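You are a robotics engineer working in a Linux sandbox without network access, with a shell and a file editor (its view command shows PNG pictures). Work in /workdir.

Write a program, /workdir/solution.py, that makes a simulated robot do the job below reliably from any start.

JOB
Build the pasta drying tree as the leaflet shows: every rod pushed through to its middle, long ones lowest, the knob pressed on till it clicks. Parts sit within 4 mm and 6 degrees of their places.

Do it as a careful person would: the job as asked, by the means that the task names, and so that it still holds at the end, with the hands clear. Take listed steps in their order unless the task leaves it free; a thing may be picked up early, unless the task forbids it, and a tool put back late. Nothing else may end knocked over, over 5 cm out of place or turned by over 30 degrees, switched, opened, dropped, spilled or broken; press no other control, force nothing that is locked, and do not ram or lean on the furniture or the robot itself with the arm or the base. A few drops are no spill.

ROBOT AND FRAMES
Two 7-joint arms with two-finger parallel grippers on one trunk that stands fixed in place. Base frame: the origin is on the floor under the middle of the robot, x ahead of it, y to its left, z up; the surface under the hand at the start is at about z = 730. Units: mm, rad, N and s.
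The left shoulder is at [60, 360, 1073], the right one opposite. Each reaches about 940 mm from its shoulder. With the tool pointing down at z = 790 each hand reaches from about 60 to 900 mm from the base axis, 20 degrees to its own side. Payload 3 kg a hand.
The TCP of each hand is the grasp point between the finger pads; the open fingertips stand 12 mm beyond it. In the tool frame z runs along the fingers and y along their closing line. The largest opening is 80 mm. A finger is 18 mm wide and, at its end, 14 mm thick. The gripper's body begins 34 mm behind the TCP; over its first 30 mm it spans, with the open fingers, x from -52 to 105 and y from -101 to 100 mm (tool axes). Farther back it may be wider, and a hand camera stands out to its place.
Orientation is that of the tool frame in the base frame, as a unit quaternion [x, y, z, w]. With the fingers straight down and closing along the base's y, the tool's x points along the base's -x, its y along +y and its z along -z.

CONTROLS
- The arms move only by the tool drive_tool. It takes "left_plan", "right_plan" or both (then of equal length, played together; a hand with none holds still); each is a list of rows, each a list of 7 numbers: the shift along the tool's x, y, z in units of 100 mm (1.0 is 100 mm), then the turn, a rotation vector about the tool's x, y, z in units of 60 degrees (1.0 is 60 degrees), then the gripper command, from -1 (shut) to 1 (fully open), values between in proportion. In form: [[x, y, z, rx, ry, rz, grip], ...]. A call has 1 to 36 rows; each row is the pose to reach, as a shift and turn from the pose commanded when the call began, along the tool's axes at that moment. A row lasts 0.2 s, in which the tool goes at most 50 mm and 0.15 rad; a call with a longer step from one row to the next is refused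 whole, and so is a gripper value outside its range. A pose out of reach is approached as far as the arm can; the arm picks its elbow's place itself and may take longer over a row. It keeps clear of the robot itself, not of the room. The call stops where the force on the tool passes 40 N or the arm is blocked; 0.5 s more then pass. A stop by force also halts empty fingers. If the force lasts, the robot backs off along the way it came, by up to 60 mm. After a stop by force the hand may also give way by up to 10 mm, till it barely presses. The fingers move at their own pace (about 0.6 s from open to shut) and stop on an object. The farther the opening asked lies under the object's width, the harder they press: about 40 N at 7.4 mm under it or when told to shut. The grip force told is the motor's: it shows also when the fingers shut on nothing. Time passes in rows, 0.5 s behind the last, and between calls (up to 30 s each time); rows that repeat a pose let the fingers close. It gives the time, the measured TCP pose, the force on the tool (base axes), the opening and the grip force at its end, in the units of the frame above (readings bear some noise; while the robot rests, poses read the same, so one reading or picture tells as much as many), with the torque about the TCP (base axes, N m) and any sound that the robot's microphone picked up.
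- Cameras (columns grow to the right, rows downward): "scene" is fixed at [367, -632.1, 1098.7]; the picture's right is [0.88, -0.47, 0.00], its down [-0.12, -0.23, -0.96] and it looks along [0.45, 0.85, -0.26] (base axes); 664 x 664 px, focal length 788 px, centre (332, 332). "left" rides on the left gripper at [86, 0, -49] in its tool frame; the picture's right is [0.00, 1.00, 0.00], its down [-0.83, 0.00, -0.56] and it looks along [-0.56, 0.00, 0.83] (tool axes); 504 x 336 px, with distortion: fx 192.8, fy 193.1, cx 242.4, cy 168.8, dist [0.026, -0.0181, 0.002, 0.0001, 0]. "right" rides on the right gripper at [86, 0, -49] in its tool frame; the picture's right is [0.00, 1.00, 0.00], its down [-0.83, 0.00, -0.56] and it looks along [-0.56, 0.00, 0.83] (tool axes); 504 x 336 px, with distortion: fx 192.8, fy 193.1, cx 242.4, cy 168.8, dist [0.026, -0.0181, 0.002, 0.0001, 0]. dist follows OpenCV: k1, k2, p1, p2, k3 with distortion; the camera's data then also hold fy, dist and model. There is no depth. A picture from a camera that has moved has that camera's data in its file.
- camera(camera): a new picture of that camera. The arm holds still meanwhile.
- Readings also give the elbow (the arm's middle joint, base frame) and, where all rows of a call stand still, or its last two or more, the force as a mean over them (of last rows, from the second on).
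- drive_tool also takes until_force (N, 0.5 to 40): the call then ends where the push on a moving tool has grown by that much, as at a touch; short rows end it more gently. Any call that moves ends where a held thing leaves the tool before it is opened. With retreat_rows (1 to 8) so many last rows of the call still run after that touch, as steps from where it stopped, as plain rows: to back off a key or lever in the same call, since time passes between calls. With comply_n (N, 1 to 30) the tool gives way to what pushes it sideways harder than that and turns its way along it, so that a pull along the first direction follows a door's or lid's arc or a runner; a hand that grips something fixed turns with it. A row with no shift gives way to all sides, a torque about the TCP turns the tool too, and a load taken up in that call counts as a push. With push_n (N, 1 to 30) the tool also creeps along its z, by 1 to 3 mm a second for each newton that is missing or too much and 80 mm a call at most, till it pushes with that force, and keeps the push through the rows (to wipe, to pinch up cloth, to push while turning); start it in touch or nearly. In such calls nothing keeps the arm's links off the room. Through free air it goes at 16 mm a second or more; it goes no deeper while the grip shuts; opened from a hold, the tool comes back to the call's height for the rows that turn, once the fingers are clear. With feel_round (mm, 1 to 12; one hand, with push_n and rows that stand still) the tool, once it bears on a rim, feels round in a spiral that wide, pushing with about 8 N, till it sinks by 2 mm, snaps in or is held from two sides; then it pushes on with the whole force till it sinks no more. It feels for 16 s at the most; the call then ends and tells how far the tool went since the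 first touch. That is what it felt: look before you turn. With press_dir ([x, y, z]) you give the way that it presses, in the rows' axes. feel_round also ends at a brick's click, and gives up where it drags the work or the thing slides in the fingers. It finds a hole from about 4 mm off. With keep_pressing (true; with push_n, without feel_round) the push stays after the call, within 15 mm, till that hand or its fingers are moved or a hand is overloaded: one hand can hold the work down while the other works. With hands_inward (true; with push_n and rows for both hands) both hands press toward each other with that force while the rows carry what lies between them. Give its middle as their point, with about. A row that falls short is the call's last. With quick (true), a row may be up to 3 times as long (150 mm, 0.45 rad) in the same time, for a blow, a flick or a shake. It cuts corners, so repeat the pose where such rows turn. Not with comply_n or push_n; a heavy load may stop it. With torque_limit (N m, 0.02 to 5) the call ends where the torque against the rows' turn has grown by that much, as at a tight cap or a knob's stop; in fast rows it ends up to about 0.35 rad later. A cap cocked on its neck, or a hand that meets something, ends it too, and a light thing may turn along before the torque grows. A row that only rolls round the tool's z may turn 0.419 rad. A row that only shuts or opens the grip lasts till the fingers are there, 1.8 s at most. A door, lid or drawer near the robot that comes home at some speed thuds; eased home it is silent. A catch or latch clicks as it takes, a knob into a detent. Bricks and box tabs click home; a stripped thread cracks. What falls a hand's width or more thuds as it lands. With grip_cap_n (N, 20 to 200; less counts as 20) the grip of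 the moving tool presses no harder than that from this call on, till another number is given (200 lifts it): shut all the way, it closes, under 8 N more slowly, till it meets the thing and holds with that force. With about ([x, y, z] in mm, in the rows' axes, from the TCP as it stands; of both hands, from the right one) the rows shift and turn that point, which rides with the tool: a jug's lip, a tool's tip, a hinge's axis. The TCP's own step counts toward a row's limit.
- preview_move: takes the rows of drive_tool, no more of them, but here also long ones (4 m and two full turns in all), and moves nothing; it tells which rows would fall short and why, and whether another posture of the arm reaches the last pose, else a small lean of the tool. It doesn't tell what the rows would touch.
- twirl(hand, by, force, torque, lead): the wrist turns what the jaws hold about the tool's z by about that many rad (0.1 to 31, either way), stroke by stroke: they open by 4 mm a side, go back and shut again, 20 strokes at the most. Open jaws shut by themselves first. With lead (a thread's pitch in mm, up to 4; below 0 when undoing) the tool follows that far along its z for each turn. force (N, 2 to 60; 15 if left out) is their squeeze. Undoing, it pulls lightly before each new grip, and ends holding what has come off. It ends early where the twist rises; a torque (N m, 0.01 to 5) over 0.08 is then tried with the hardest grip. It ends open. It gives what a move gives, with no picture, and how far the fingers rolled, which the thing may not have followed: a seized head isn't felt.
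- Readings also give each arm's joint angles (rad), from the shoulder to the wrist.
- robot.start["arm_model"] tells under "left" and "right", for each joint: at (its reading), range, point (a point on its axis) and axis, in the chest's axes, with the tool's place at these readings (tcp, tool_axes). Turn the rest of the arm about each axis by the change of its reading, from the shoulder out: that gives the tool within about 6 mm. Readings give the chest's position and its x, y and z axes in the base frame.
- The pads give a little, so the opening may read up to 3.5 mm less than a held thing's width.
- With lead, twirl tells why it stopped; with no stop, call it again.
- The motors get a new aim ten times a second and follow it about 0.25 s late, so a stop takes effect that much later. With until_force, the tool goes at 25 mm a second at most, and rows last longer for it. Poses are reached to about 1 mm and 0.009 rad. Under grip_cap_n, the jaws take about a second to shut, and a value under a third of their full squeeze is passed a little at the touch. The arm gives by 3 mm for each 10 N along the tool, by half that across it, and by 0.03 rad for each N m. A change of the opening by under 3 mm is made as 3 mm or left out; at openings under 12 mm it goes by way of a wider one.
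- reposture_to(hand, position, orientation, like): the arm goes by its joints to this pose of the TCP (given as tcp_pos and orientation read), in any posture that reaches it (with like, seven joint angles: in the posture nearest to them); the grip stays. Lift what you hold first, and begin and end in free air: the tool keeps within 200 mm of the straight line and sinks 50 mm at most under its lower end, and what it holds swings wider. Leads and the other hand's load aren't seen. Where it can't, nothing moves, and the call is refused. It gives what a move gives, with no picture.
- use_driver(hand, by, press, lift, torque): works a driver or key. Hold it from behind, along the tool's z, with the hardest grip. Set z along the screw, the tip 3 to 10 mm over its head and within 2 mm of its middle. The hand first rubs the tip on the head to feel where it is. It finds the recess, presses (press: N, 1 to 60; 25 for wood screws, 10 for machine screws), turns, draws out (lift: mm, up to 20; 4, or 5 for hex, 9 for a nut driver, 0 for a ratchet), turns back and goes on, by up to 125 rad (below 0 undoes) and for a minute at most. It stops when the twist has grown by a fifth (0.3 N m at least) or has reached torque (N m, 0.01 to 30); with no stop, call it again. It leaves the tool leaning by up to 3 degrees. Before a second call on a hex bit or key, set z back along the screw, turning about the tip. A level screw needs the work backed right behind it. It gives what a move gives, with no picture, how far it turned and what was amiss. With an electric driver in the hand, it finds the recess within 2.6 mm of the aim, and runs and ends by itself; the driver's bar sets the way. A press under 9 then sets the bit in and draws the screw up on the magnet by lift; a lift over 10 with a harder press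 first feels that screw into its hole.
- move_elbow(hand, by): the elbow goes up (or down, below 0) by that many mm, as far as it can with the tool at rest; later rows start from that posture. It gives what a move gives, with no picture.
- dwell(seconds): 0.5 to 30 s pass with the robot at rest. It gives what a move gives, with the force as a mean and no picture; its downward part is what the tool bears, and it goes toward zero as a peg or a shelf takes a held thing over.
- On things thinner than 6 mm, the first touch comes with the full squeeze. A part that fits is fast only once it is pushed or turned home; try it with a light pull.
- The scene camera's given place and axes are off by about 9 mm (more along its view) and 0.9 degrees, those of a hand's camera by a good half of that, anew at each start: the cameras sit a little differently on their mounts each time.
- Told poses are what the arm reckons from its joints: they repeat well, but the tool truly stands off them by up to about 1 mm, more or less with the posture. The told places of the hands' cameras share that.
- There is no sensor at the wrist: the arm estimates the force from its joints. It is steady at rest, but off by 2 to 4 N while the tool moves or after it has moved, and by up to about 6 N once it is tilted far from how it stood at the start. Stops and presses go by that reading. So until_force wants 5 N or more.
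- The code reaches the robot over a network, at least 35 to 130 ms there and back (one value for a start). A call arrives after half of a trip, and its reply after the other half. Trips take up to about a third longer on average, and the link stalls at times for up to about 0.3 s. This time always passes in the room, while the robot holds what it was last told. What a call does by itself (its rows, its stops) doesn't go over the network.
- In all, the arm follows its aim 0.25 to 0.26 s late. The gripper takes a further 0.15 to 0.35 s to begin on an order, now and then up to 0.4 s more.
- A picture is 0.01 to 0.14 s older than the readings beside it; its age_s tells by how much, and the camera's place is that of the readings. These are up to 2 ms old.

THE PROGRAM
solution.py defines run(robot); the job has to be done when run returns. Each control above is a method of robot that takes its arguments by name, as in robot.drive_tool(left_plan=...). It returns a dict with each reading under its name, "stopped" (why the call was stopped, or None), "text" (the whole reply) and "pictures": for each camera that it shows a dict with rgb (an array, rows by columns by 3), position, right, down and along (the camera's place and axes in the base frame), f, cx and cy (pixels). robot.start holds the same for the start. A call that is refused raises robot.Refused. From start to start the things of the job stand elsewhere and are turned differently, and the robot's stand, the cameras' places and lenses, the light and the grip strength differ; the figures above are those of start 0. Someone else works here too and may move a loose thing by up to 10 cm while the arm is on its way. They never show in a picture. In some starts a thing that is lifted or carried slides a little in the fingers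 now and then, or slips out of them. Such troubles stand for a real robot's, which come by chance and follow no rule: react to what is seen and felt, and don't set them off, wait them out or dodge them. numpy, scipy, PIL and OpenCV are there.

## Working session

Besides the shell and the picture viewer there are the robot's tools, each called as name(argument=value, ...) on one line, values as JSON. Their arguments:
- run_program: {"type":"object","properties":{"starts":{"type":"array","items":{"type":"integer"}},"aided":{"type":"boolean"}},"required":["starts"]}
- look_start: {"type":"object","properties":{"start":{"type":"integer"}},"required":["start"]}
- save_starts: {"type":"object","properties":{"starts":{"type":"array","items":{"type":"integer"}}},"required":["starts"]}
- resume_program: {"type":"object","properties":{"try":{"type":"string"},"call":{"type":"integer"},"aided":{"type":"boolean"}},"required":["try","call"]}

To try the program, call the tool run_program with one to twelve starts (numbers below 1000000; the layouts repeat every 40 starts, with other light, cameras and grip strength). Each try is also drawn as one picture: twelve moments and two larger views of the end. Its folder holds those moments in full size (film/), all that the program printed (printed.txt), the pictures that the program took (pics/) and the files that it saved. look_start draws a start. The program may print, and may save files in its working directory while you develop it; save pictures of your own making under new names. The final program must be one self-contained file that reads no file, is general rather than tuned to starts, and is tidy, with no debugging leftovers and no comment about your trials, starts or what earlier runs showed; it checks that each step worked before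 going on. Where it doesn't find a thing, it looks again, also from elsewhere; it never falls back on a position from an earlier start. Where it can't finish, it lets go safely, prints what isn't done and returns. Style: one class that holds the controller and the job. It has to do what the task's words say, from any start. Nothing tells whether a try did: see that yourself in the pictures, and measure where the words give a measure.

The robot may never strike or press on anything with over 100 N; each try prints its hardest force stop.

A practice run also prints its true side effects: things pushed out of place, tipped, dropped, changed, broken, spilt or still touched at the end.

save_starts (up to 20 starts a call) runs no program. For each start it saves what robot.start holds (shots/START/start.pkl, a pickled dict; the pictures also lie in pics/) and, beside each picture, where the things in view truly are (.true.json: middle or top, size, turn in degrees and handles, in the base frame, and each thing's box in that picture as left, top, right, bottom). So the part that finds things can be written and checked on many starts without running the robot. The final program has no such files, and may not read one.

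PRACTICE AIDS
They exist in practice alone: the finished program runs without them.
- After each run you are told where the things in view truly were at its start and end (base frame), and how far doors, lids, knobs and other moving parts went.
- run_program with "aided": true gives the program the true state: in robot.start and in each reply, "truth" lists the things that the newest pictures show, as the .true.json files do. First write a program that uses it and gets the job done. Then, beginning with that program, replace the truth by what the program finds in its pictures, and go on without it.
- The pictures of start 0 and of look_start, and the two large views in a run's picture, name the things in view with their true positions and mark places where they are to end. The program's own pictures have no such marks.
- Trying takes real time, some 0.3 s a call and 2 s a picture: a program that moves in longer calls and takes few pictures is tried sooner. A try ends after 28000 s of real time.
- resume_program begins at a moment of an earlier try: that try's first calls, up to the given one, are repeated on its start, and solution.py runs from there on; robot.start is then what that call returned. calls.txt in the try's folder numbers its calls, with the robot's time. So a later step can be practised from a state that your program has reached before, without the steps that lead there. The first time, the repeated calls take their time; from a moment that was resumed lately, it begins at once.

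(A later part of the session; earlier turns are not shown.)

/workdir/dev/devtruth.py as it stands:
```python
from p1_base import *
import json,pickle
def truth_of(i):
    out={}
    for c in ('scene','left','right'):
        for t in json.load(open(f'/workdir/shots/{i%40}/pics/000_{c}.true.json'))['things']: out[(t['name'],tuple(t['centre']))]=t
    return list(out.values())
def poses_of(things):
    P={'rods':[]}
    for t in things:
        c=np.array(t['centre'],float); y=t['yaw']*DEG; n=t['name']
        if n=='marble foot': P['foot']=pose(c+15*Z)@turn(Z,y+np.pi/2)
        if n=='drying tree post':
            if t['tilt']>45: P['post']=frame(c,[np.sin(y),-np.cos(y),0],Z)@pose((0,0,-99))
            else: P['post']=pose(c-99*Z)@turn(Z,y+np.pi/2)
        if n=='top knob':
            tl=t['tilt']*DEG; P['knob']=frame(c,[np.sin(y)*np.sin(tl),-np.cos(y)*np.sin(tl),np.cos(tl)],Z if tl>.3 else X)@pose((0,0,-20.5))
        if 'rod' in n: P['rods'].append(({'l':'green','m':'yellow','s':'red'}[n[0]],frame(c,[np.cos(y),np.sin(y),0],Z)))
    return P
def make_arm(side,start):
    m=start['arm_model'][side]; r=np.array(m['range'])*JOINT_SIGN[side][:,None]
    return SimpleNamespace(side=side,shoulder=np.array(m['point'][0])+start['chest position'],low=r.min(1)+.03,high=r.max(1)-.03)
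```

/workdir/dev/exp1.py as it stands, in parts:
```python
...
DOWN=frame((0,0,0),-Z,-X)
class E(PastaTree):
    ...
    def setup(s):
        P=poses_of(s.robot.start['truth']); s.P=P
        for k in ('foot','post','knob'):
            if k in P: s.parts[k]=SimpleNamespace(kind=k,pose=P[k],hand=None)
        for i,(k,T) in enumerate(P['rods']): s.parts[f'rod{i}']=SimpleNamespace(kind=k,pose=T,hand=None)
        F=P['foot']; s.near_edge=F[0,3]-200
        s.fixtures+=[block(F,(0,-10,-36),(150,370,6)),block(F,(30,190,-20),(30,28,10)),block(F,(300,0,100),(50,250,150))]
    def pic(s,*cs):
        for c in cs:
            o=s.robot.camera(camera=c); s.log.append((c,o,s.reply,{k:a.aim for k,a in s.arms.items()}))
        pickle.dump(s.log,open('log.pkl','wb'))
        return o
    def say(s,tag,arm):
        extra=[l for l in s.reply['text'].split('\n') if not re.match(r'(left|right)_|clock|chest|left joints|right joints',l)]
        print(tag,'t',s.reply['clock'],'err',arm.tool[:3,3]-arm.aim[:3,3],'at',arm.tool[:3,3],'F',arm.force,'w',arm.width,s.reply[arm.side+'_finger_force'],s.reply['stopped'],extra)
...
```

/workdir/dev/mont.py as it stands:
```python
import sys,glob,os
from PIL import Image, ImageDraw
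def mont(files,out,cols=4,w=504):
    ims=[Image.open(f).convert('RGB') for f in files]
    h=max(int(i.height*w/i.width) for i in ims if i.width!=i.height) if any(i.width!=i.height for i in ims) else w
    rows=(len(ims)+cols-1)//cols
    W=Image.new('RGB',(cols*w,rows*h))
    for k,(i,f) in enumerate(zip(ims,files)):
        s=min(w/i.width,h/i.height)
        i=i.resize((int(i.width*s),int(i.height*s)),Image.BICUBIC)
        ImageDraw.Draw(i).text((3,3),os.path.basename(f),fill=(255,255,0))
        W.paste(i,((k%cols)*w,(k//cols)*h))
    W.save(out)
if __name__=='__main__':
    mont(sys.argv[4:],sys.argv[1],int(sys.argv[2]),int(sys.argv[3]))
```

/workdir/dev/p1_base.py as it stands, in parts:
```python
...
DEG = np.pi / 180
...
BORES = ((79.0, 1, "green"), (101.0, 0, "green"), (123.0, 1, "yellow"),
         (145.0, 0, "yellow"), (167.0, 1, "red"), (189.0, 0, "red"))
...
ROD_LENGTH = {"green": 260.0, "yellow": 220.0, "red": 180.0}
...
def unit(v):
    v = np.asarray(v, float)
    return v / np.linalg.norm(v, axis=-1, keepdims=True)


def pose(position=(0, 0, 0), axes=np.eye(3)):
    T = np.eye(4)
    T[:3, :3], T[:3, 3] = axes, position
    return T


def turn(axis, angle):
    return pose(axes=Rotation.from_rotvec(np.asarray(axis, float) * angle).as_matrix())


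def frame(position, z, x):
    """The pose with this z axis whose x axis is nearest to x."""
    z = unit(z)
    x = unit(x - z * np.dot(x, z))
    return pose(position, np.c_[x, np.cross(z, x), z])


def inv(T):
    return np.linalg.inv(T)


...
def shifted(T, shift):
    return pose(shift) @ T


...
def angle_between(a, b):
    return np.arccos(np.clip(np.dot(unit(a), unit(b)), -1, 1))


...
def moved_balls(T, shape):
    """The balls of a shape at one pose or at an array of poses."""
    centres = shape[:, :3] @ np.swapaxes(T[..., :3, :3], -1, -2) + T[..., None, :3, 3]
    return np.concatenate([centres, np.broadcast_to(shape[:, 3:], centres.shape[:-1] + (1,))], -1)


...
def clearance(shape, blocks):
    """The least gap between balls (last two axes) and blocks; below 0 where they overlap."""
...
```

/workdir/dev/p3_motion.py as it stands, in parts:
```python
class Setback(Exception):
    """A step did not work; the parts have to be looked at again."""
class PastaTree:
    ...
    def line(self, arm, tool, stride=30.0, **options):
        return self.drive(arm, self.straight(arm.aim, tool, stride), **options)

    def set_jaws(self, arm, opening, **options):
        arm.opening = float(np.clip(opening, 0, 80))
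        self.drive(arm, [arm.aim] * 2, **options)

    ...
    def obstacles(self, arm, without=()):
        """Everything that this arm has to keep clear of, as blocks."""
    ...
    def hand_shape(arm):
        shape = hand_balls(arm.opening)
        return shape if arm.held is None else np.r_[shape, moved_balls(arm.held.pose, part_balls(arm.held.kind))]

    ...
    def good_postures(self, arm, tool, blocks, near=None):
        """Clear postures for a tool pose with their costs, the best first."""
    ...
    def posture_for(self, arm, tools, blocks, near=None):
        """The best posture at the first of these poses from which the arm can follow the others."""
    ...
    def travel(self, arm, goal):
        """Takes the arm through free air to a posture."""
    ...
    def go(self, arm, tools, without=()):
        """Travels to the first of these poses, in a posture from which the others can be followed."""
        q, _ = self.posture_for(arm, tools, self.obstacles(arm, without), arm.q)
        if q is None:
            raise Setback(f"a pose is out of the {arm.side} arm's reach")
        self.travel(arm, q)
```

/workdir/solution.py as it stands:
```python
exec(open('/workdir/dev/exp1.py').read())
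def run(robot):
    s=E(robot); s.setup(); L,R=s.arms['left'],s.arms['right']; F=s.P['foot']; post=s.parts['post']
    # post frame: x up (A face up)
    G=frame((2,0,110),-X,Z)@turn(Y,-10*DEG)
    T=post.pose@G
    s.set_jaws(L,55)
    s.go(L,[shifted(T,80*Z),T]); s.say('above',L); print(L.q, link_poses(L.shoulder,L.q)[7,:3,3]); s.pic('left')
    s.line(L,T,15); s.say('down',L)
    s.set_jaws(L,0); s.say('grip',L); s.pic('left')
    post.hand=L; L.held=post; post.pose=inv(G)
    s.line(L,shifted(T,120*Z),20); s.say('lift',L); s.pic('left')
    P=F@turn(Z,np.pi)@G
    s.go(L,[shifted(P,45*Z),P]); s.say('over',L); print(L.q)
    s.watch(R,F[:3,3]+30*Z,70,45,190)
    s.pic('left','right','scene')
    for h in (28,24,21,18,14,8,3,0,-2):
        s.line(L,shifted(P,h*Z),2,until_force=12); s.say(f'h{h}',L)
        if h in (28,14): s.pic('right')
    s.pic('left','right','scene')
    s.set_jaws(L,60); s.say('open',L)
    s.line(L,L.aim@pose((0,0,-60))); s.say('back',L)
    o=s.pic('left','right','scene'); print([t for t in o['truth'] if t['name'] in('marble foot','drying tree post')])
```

View /workdir/dev/v/a.png

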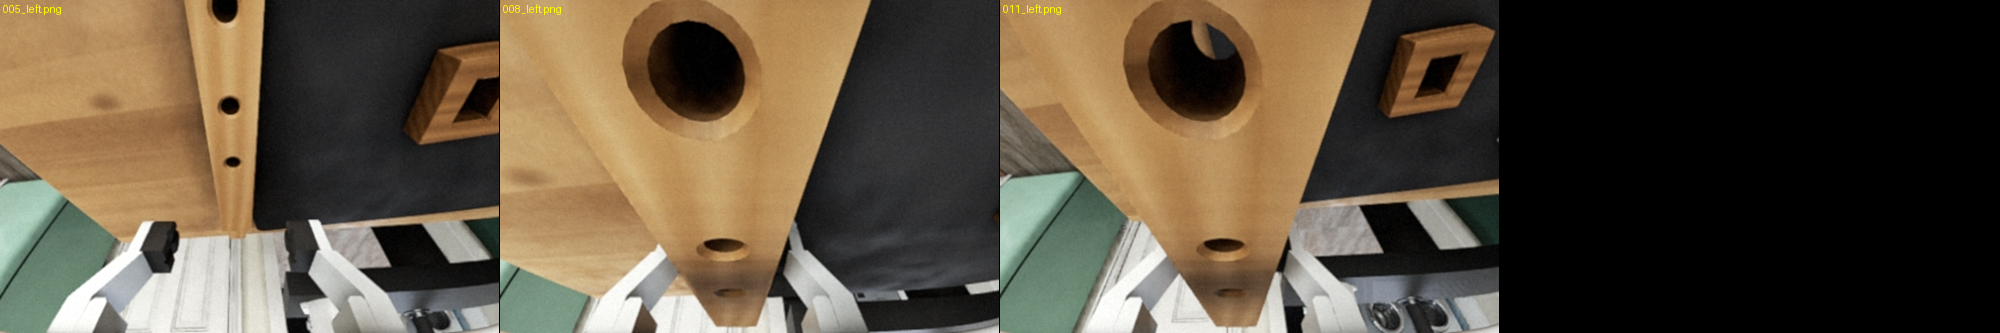

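```bash
cd /workdir/dev; cat >> p3_motion.py <<'E'

    def take_viewpoint(self, arm, target, wish, distance, without=(), spread=1.0):
        """Brings a hand's camera to look at a point, from as near to the wished direction as it can."""
        shape, blocks = self.hand_shape(arm), self.obstacles(arm)
        screens = self.obstacles(arm, without)
        options = []
        for bearing, slope, far in itertools.product(np.arange(0, 360, 15) * DEG, np.arange(10, 86, 12.5) * DEG, (1, 1.25, 1.6)):
            along = np.array((np.cos(slope) * np.cos(bearing), np.cos(slope) * np.sin(bearing), -np.sin(slope)))
            cost = (angle_between(along, wish) / (0.45 * spread)) ** 2 + 2 * (far - 1)
            options.append((cost, frame(target - along * distance * far, along, np.cross(Z, along))))
        best = (None, np.inf)
        for cost, camera in sorted(options, key=lambda option: option[0]):
            if cost > min(best[1], 16):
                break
            sight = np.linspace(camera[:3, 3], target - 25 * camera[:3, 2], 25)
            if clearance(np.c_[sight, np.full(25, 8.0)], screens) < 0:
                continue
            for roll in np.arange(8) * 45 * DEG:
                tool = camera @ turn(Z, roll) @ turn(X, -5 * DEG) @ inv(self.cameras[arm.side].pose) @ inv(MOUNT)
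                if clearance(moved_balls(tool, shape), blocks) > 28:
                    q, extra = self.good_postures(arm, tool, blocks, arm.q)
                    if len(q) and cost + extra[0] < best[1]:
                        best = (q[0], cost + extra[0])
        if best[0] is None:
            raise Setback(f"the {arm.side} camera can't get a view")
        self.travel(arm, best[0])
E
cd ..; sed -i 's/s.watch(R,F\[:3,3\]+30\*Z,70,45,190)/s.take_viewpoint(R,F[:3,3]+20*Z,unit((0.3,1,-.7)),170,[post,s.parts["foot"]])/' solution.py
```

```text
(no output)
```

run_program(starts=[36], aided=true)

```text
start 36: the program ran to its end; ended at 38 s after 36 calls; force stops 0; side effects: none; picture: runs/009_start36/film.png
truly, at the start (base frame, mm): marble foot middle [727.0, 211.0, 757.0], turned -86.0 degrees; drying tree post middle [718.0, 567.0, 758.0], turned 83.0 degrees; long drying rod middle [748.0, -64.0, 759.0], turned 4.0 degrees; long drying rod middle [739.0, 56.0, 759.0], turned 4.0 degrees; medium drying rod middle [754.0, -143.0, 759.0], turned 4.0 degrees; medium drying rod middle [745.0, -24.0, 759.0], turned 4.0 degrees; short drying rod middle [742.0, 16.0, 759.0], turned 4.0 degrees; short drying rod middle [751.0, -103.0, 759.0], turned 4.0 degrees; top knob middle [618.0, 176.0, 757.0], turned -154.0 degrees; black work board middle [728.0, 201.0, 746.0], turned -86.0 degrees
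truly, at the end (base frame, mm): marble foot middle [727.0, 211.0, 757.0], turned -86.0 degrees; drying tree post middle [727.0, 211.0, 871.0], turned 94.0 degrees; long drying rod middle [748.0, -64.0, 759.0], turned 4.0 degrees; long drying rod middle [739.0, 56.0, 759.0], turned 4.0 degrees; medium drying rod middle [754.0, -143.0, 759.0], turned 4.0 degrees; medium drying rod middle [745.0, -24.0, 759.0], turned 4.0 degrees; short drying rod middle [742.0, 16.0, 759.0], turned 4.0 degrees; short drying rod middle [751.0, -103.0, 759.0], turned 4.0 degrees; top knob middle [616.0, 180.0, 757.0], turned 134.0 degrees; black work board middle [728.0, 201.0, 746.0], turned -86.0 degrees; drying tree leaflet middle [1081.0, 177.0, 863.0], turned -91.0 degrees
above t 7.5 err [-0.22  0.14 -0.2 ] at [728.7 565.8 839.8] F [ 0.5 -1.5  0.2] w 54.9 0.2 None []
[ 0.78  0.99 -0.7   1.35  0.69  1.22  3.21] [728.54 565.7  839.57]
down t 9.3 err [ 0.28 -0.16  0.2 ] at [729.2 565.5 760.2] F [ 0.5 -1.6  0.6] w 54.9 0.0 None []
grip t 11.2 err [ 0.28 -0.06 -0.1 ] at [729.2 565.6 759.9] F [-0.7 -1.8  1.8] w 31.8 28.1 None []
lift t 13.2 err [-0.22 -0.06  0.2 ] at [728.7 565.6 880.2] F [ 0.8  0.1 -1.6] w 31.8 27.9 None []
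over t 19.9 err [ 0.3  -0.16 -0.3 ] at [725.3 210.7 926.7] F [ 2.7 -1.6 -0.9] w 31.8 28.1 None []
[-0.68  0.5   0.4   2.08  2.63  0.78  0.11]
h28 t 26.3 err [0.2  0.44 0.1 ] at [725.2 211.3 910.1] F [ 2.4 -1.5 -0.4] w 31.8 27.5 None []
h24 t 27.3 err [0.2  0.14 0.3 ] at [725.2 211.  906.3] F [ 2.8 -1.1 -0.8] w 31.8 27.8 None []
h21 t 28.2 err [0.5  0.04 0.1 ] at [725.5 210.9 903.1] F [ 3.3 -1.4 -0.8] w 31.8 27.8 None []
h18 t 29.2 err [-0.1  -0.36 -1.5 ] at [724.9 210.5 898.5] F [ 4.2 -2.3 -1.5] w 31.8 27.9 None []
h14 t 30.3 err [ 0.3  -0.36  0.  ] at [725.3 210.5 896. ] F [ 4.3 -2.5 -1.6] w 31.8 28.3 None []
h8 t 31.6 err [ 0.5  -0.46  0.3 ] at [725.5 210.4 890.3] F [ 2.3 -2.4 -1.1] w 31.8 28.0 None []
h3 t 32.8 err [-0.   -0.16 -0.  ] at [725.  210.7 885. ] F [ 2.9 -2.  -0.5] w 31.8 28.3 None []
h0 t 33.7 err [ 0.4  -0.06  0.9 ] at [725.4 210.8 882.9] F [ 2.2 -0.6  2.1] w 31.8 28.0 None []
h-2 t 34.7 err [ 0.6  -0.06  2.8 ] at [725.6 210.8 882.8] F [ 1.7 -0.3  5.5] w 31.8 27.9 None []
open t 37.0 err [ 0.6  -0.16  2.8 ] at [725.6 210.7 882.8] F [ 2.  -0.6  0.4] w 59.8 0.0 None []
back t 38.0 err [-0.06  0.26  0.38] at [666.  207.  890.8] F [ 3.3 -1.3  1. ] w 59.8 0.2 None []
[{'name': 'marble foot', 'centre': [727.0, 211.0, 757.0], 'size': [140.0, 140.0, 30.0], 'yaw': -86.0, 'tilt': 0, 'foot_top_z': [742.0, 772.0]}, {'name': 'drying tree post', 'centre': [727.0, 211.0, 871.0], 'size': [32.0, 32.0, 246.0], 'yaw': 94.0, 'tilt': 0, 'foot_top_z': [748.0, 994.0]}]
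```

```bash
cd /workdir; d=$(ls -d runs/* | tail -1); python3 dev/mont.py dev/v/a.png 4 500 $(ls $d/pics/*.png | tail -n +7); wc -l $d/calls.txt
```

```text
36 runs/009_start36/calls.txt
```

View /workdir/dev/v/a.png

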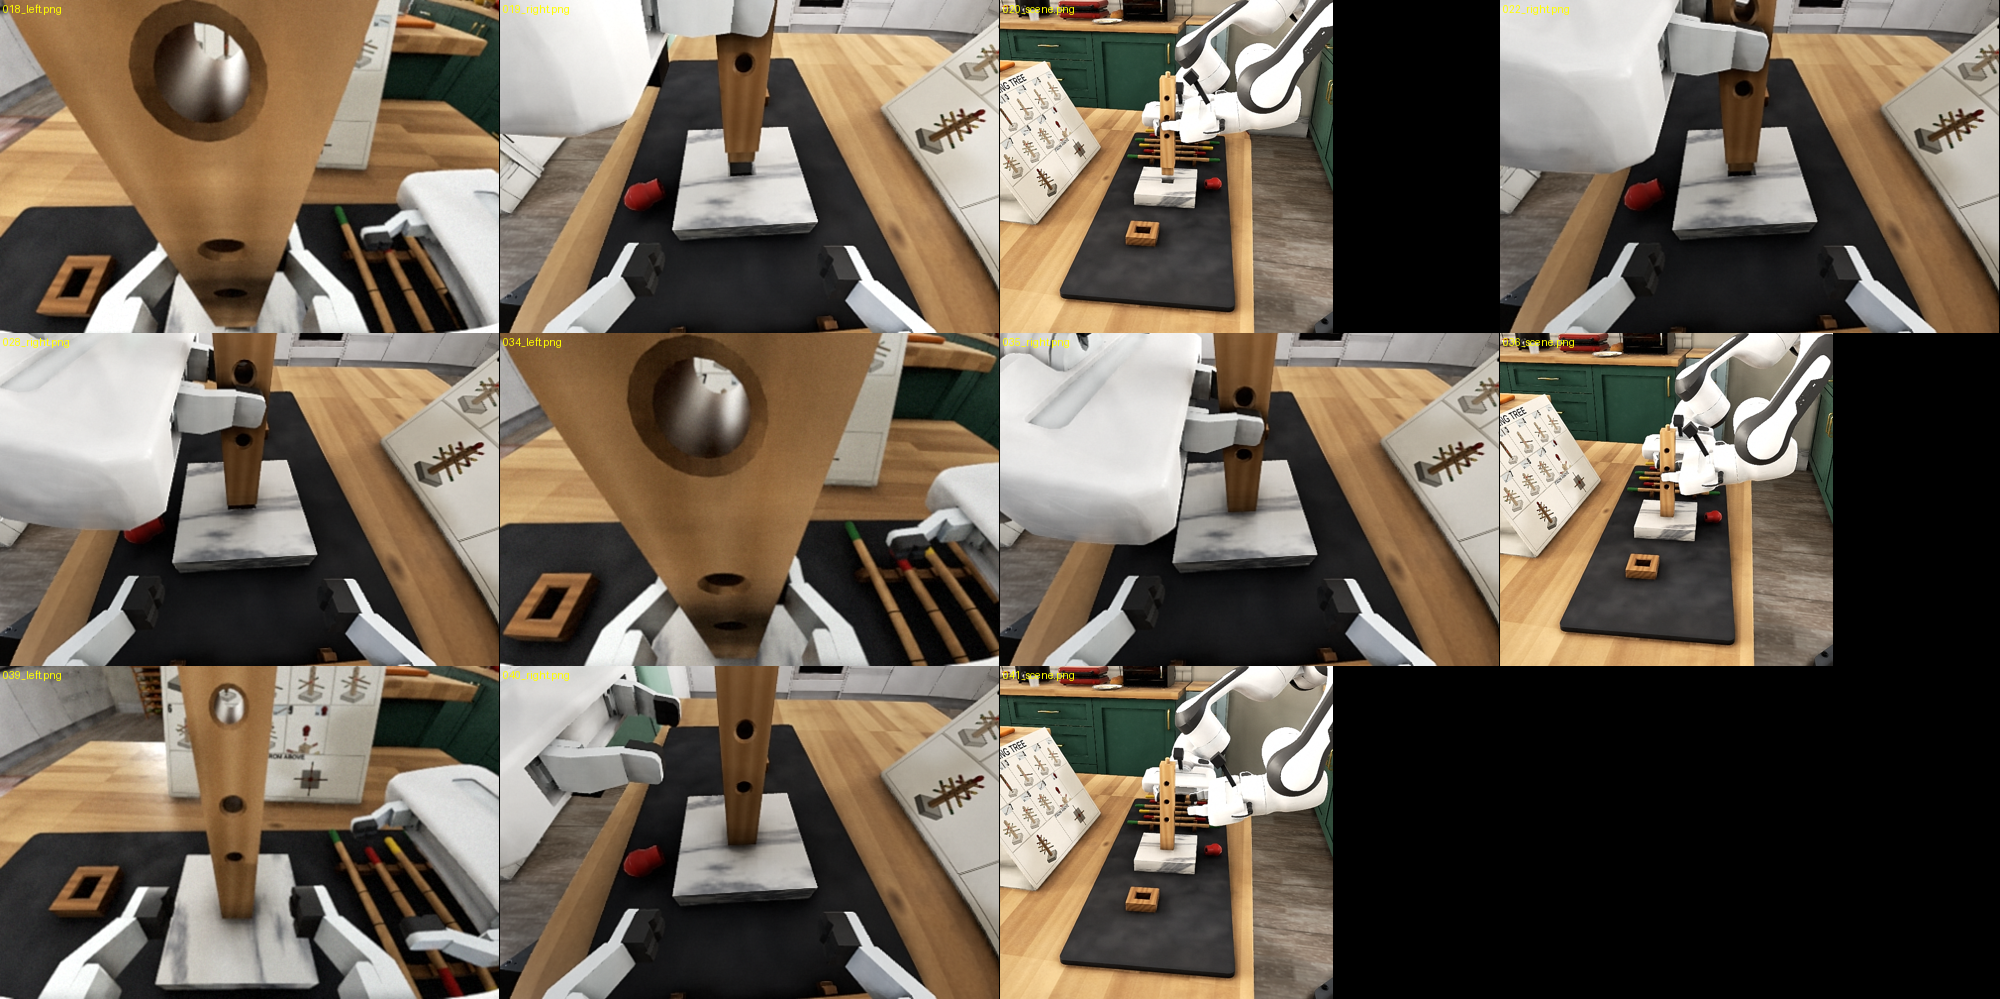

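```bash
cd /workdir; tail -5 runs/009_start36/calls.txt; cat > solution.py <<'E'
exec(open('/workdir/dev/exp1.py').read())
def run(robot):
    print(list(robot.start.keys())[-6:])
    st=pickle.load(open('/workdir/shots/36/start.pkl','rb')); robot.start.setdefault('arm_model',st['arm_model'])
    from devtruth import truth_of
    robot.start['truth']=truth_of(36)
    s=E(robot); s.setup(); L,R=s.arms['left'],s.arms['right']; F=s.P['foot']; post=s.parts['post']; post.pose=F; L.opening=60
    rods=sorted([p for p in s.parts.values() if p.kind in ROD_LENGTH],key=lambda p:-p.pose[1,3])
    s.go(R,[pose((600,-100,900))@DOWN])
    s.take_viewpoint(L,F[:3,3]+100*Z,unit((1,-1,-.6)),190,[post])
    s.set_jaws(R,28)
    for (h,ax,col),roll in list(zip(BORES,(25,-20,25,-20,25,-20)))[:3]:
        rod=[r for r in rods if r.kind==col][0]; rods.remove(rod)
        G=frame((0,0,-85),-X,-Z)@turn(Y,-10*DEG)
        T=rod.pose@G
        s.go(R,[shifted(T,50*Z),T]); s.pic('right')
        s.line(R,T,15); s.set_jaws(R,0); s.say('grip',R)
        rod.hand=R; R.held=rod; rod.pose=inv(G)
        s.line(R,shifted(T,50*Z),20); s.pic('right')
        home=frame(F[:3,3]+h*Z,F[:3,ax],Z)@turn(Z,roll*DEG)
        half=ROD_LENGTH[col]/2
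        at=lambda d: home@pose((0,0,d-16-half))@G
        s.go(R,[at(-12),at(half+16)]); s.say('front',R); print(R.q)
        s.pic('right','left','scene')
        for d in (0,4,8,16,30,45,80,half+16):
            s.line(R,at(d),4,until_force=7); s.say(f'd{d}',R)
            if d in (8,45): s.pic('right','left')
            if s.reply['stopped']: break
        s.set_jaws(R,28); rod.pose=home; rod.hand=None; R.held=None
        s.line(R,R.aim@pose((0,0,-30))); s.line(R,shifted(R.aim,-60*F[:3,ax]))
        o=s.pic('right','left','scene'); print([(t['centre'],t['yaw'],t['tilt']) for t in o['truth'] if t['centre'][2]>800 or 'foot' in t['name']])
E
```

```text
32 37.0 s drive_tool
33 38.0 s drive_tool
34 38.0 s camera
35 38.1 s camera
36 38.1 s camera
```

resume_program(try="runs/009_start36", call=33, aided=true)

```text
start 36: the program crashed; ended at 54 s after 12 calls; force stops 0; side effects: pt rod1 is still touched; picture: runs/010_start36/film.png
truly, at the start (base frame, mm): marble foot middle [727.0, 211.0, 757.0], turned -86.0 degrees; drying tree post middle [718.0, 567.0, 758.0], turned 83.0 degrees; long drying rod middle [748.0, -64.0, 759.0], turned 4.0 degrees; long drying rod middle [739.0, 56.0, 759.0], turned 4.0 degrees; medium drying rod middle [754.0, -143.0, 759.0], turned 4.0 degrees; medium drying rod middle [745.0, -24.0, 759.0], turned 4.0 degrees; short drying rod middle [742.0, 16.0, 759.0], turned 4.0 degrees; short drying rod middle [751.0, -103.0, 759.0], turned 4.0 degrees; top knob middle [618.0, 176.0, 757.0], turned -154.0 degrees; black work board middle [728.0, 201.0, 746.0], turned -86.0 degrees
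truly, at the end (base frame, mm): marble foot middle [727.0, 211.0, 757.0], turned -86.0 degrees; drying tree post middle [727.0, 211.0, 871.0], turned 94.0 degrees; long drying rod middle [748.0, -64.0, 759.0], turned 4.0 degrees; long drying rod middle [739.0, 56.0, 809.0], turned 4.0 degrees; medium drying rod middle [754.0, -143.0, 759.0], turned 4.0 degrees; medium drying rod middle [745.0, -24.0, 759.0], turned 4.0 degrees; short drying rod middle [742.0, 16.0, 759.0], turned 4.0 degrees; short drying rod middle [751.0, -103.0, 759.0], turned 4.0 degrees; top knob middle [616.0, 179.0, 757.0], turned 135.0 degrees; black work board middle [728.0, 201.0, 746.0], turned -86.0 degrees; drying tree leaflet middle [1081.0, 177.0, 863.0], turned -91.0 degrees
["left joints allow a turn about the tool's z of", 'chest position', 'chest axes', 'truth', 'pictures', 'arm_model']
grip t 53.0 err [-0.01 -0.17 -0.2 ] at [654.2  49.9 758.8] F [1.8 0.2 1. ] w 9.1 27.5 None []
Traceback (most recent call last):
  File "solution.py", line 23, in run
    s.go(R,[at(-12),at(half+16)]); s.say('front',R); print(R.q)
    ~~~~^^^^^^^^^^^^^^^^^^^^^^^^^
  File "<string>", line 193, in go
<run_path>.Setback: a pose is out of the right arm's reach
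```

```bash
cd /workdir; python3 - <<'E'
s=open('solution.py').read()
s=s.replace("""        home=frame(F[:3,3]+h*Z,F[:3,ax],Z)@turn(Z,roll*DEG)
        half=ROD_LENGTH[col]/2
        at=lambda d: home@pose((0,0,d-16-half))@G
""","""        half=ROD_LENGTH[col]/2
        at=lambda d: home@pose((0,0,d-16-half))@G
        cs={}
        for roll in range(-60,61,10):
            home=frame(F[:3,3]+h*Z,F[:3,ax],Z)@turn(Z,roll*DEG)
            cs[roll]=round(float(s.posture_for(R,[at(-12),at(half+16)],s.obstacles(R),R.q)[1]+(roll/60)**2),2)
        print(cs); roll=min(cs,key=cs.get)
        home=frame(F[:3,3]+h*Z,F[:3,ax],Z)@turn(Z,roll*DEG)
""")
open('solution.py','w').write(s)
E
```

```text
(no output)
```

resume_program(try="runs/009_start36", call=33, aided=true)

```text
start 36: the program ran to its end; ended at 127 s after 94 calls; force stops 0; side effects: none; picture: runs/011_start36/film.png
truly, at the start (base frame, mm): marble foot middle [727.0, 211.0, 757.0], turned -86.0 degrees; drying tree post middle [718.0, 567.0, 758.0], turned 83.0 degrees; long drying rod middle [748.0, -64.0, 759.0], turned 4.0 degrees; long drying rod middle [739.0, 56.0, 759.0], turned 4.0 degrees; medium drying rod middle [754.0, -143.0, 759.0], turned 4.0 degrees; medium drying rod middle [745.0, -24.0, 759.0], turned 4.0 degrees; short drying rod middle [742.0, 16.0, 759.0], turned 4.0 degrees; short drying rod middle [751.0, -103.0, 759.0], turned 4.0 degrees; top knob middle [618.0, 176.0, 757.0], turned -154.0 degrees; black work board middle [728.0, 201.0, 746.0], turned -86.0 degrees
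truly, at the end (base frame, mm): marble foot middle [727.0, 211.0, 757.0], turned -86.0 degrees; drying tree post middle [727.0, 211.0, 871.0], turned 94.0 degrees; long drying rod middle [658.0, 206.0, 871.0], turned 4.0 degrees; long drying rod middle [727.0, 210.0, 851.0], turned 95.0 degrees; medium drying rod middle [754.0, -143.0, 759.0], turned 4.0 degrees; medium drying rod middle [726.0, 211.0, 895.0], turned 94.0 degrees; short drying rod middle [742.0, 16.0, 759.0], turned 4.0 degrees; short drying rod middle [751.0, -103.0, 759.0], turned 4.0 degrees; top knob middle [613.0, 178.0, 757.0], turned 134.0 degrees; black work board middle [728.0, 201.0, 746.0], turned -86.0 degrees; drying tree leaflet middle [1081.0, 177.0, 863.0], turned -91.0 degrees
 F [-0.9 -0.1 -0.3] w 9.1 28.1 None []
d4 t 90.5 err [-0.45 -0.27 -0.2 ] at [500.1 194.9 872.8] F [-1.3 -1.  -1.2] w 9.1 27.6 None []
d8 t 91.3 err [-0.34  0.16  0.2 ] at [504.2 195.6 873.2] F [-0.2 -2.2  0.7] w 9.1 27.7 None []
d16 t 92.3 err [ 0.08 -0.1   0.1 ] at [512.6 195.9 873.1] F [ 0.  -0.6  0.4] w 9.1 28.1 None []
d30 t 93.7 err [-0.29  0.12  0.1 ] at [526.2 197.1 873.1] F [ 1.1 -0.6 -1. ] w 9.1 27.6 None []
d45 t 95.1 err [-0.05  0.27 -0.1 ] at [541.4 198.3 872.9] F [-0.2 -1.3 -0.3] w 9.1 28.4 None []
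d80 t 97.8 err [0. 0. 0.] at [573.3 200.4 872.6] F [ 0.7 -1.7  0.7] w 9.1 28.6 stopped in row 9 (right hand): the force on the tool changed by as much as was asked (hand on the other arm); the commanded pose now lies on the row's line, as far along as the tool got ["stopped in row 9 (right hand): the force on the tool changed by as much as was asked (hand on the other arm); the commanded pose now lies on the row's line, as far along as the tool got"]
[([727.0, 211.0, 757.0], -86.0, 0), ([727.0, 211.0, 871.0], 94.0, 0), ([658.0, 206.0, 871.0], 4.0, 22), ([727.0, 211.0, 851.0], 94.0, 23), ([1081.0, 177.0, 863.0], -91.0, 0)]
grip t 106.8 err [ 0.09 -0.07  0.4 ] at [660.3 -30.  759.4] F [ 0.4  0.8 -1.4] w 9.1 28.1 None []
{-60: 1.82, -50: 1.21, -40: 0.69, -30: 0.43, -20: 0.32, -10: 0.69, 0: inf, 10: inf, 20: inf, 30: inf, 40: inf, 50: inf, 60: inf}
front t 111.5 err [-0.06  0.26 -0.4 ] at [742.5 -11.2 894.6] F [0.8 1.5 0.7] w 9.1 27.9 None []
[ 0.22  0.75  0.28  1.59 -0.31  0.45 -1.02]
d0 t 112.8 err [ 0.18 -0.31  0.  ] at [741.9   0.2 895. ] F [ 0.3 -1.9 -0.6] w 9.1 28.4 None []
d4 t 113.5 err [-0.44 -0.1   0.  ] at [741.    4.4 895. ] F [ 0.8 -1.5 -0.2] w 9.1 28.0 None []
d8 t 114.3 err [ 0.54 -0.29  0.5 ] at [741.7   8.2 895.5] F [ 0.2 -3.  -0.4] w 9.1 27.6 None []
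d16 t 115.6 err [-0.   -0.78 -0.4 ] at [740.6  15.7 894.6] F [ 0.  -1.4 -0.5] w 9.1 28.0 None []
d30 t 116.9 err [ 0.27 -0.54 -0.1 ] at [739.9  29.9 894.9] F [ 1.3 -1.1  0.1] w 9.1 28.3 None []
d45 t 118.3 err [-0.48 -0.6  -0.5 ] at [738.1  44.8 894.5] F [ 0.9 -1.4 -0.6] w 9.1 27.8 None []
d80 t 120.9 err [-0.24 -0.62 -0.3 ] at [735.9  79.7 894.7] F [ 0.2 -0.9  1. ] w 9.1 28.1 None []
d126.0 t 123.8 err [-0.13  0.39 -0.4 ] at [732.8 126.6 894.6] F [ 1.  -1.  -1.1] w 9.1 28.3 None []
[([727.0, 211.0, 757.0], -86.0, 0), ([727.0, 211.0, 871.0], 94.0, 0), ([658.0, 206.0, 871.0], 4.0, 22), ([727.0, 210.0, 851.0], 95.0, 23), ([726.0, 211.0, 895.0], 94.0, 23), ([1081.0, 177.0, 863.0], -91.0, 0)]
```

```bash
cd /workdir; ls; ls dev runs; wc -l dev/*.py
```

```text
dev
pics
runs
shots
solution.py
start0
dev:
__pycache__
devtruth.py
exp1.py
geo.py
kin.py
mont.py
p1_base.py
p3_motion.py
probe.py
v

runs:
003_start2
004_start36
005_start36
006_start36
007_start36
008_start36
009_start36
010_start36
011_start36
   22 dev/devtruth.py
   27 dev/exp1.py
   22 dev/geo.py
   24 dev/kin.py
   15 dev/mont.py
  268 dev/p1_base.py
  220 dev/p3_motion.py
   33 dev/probe.py
  631 total
```

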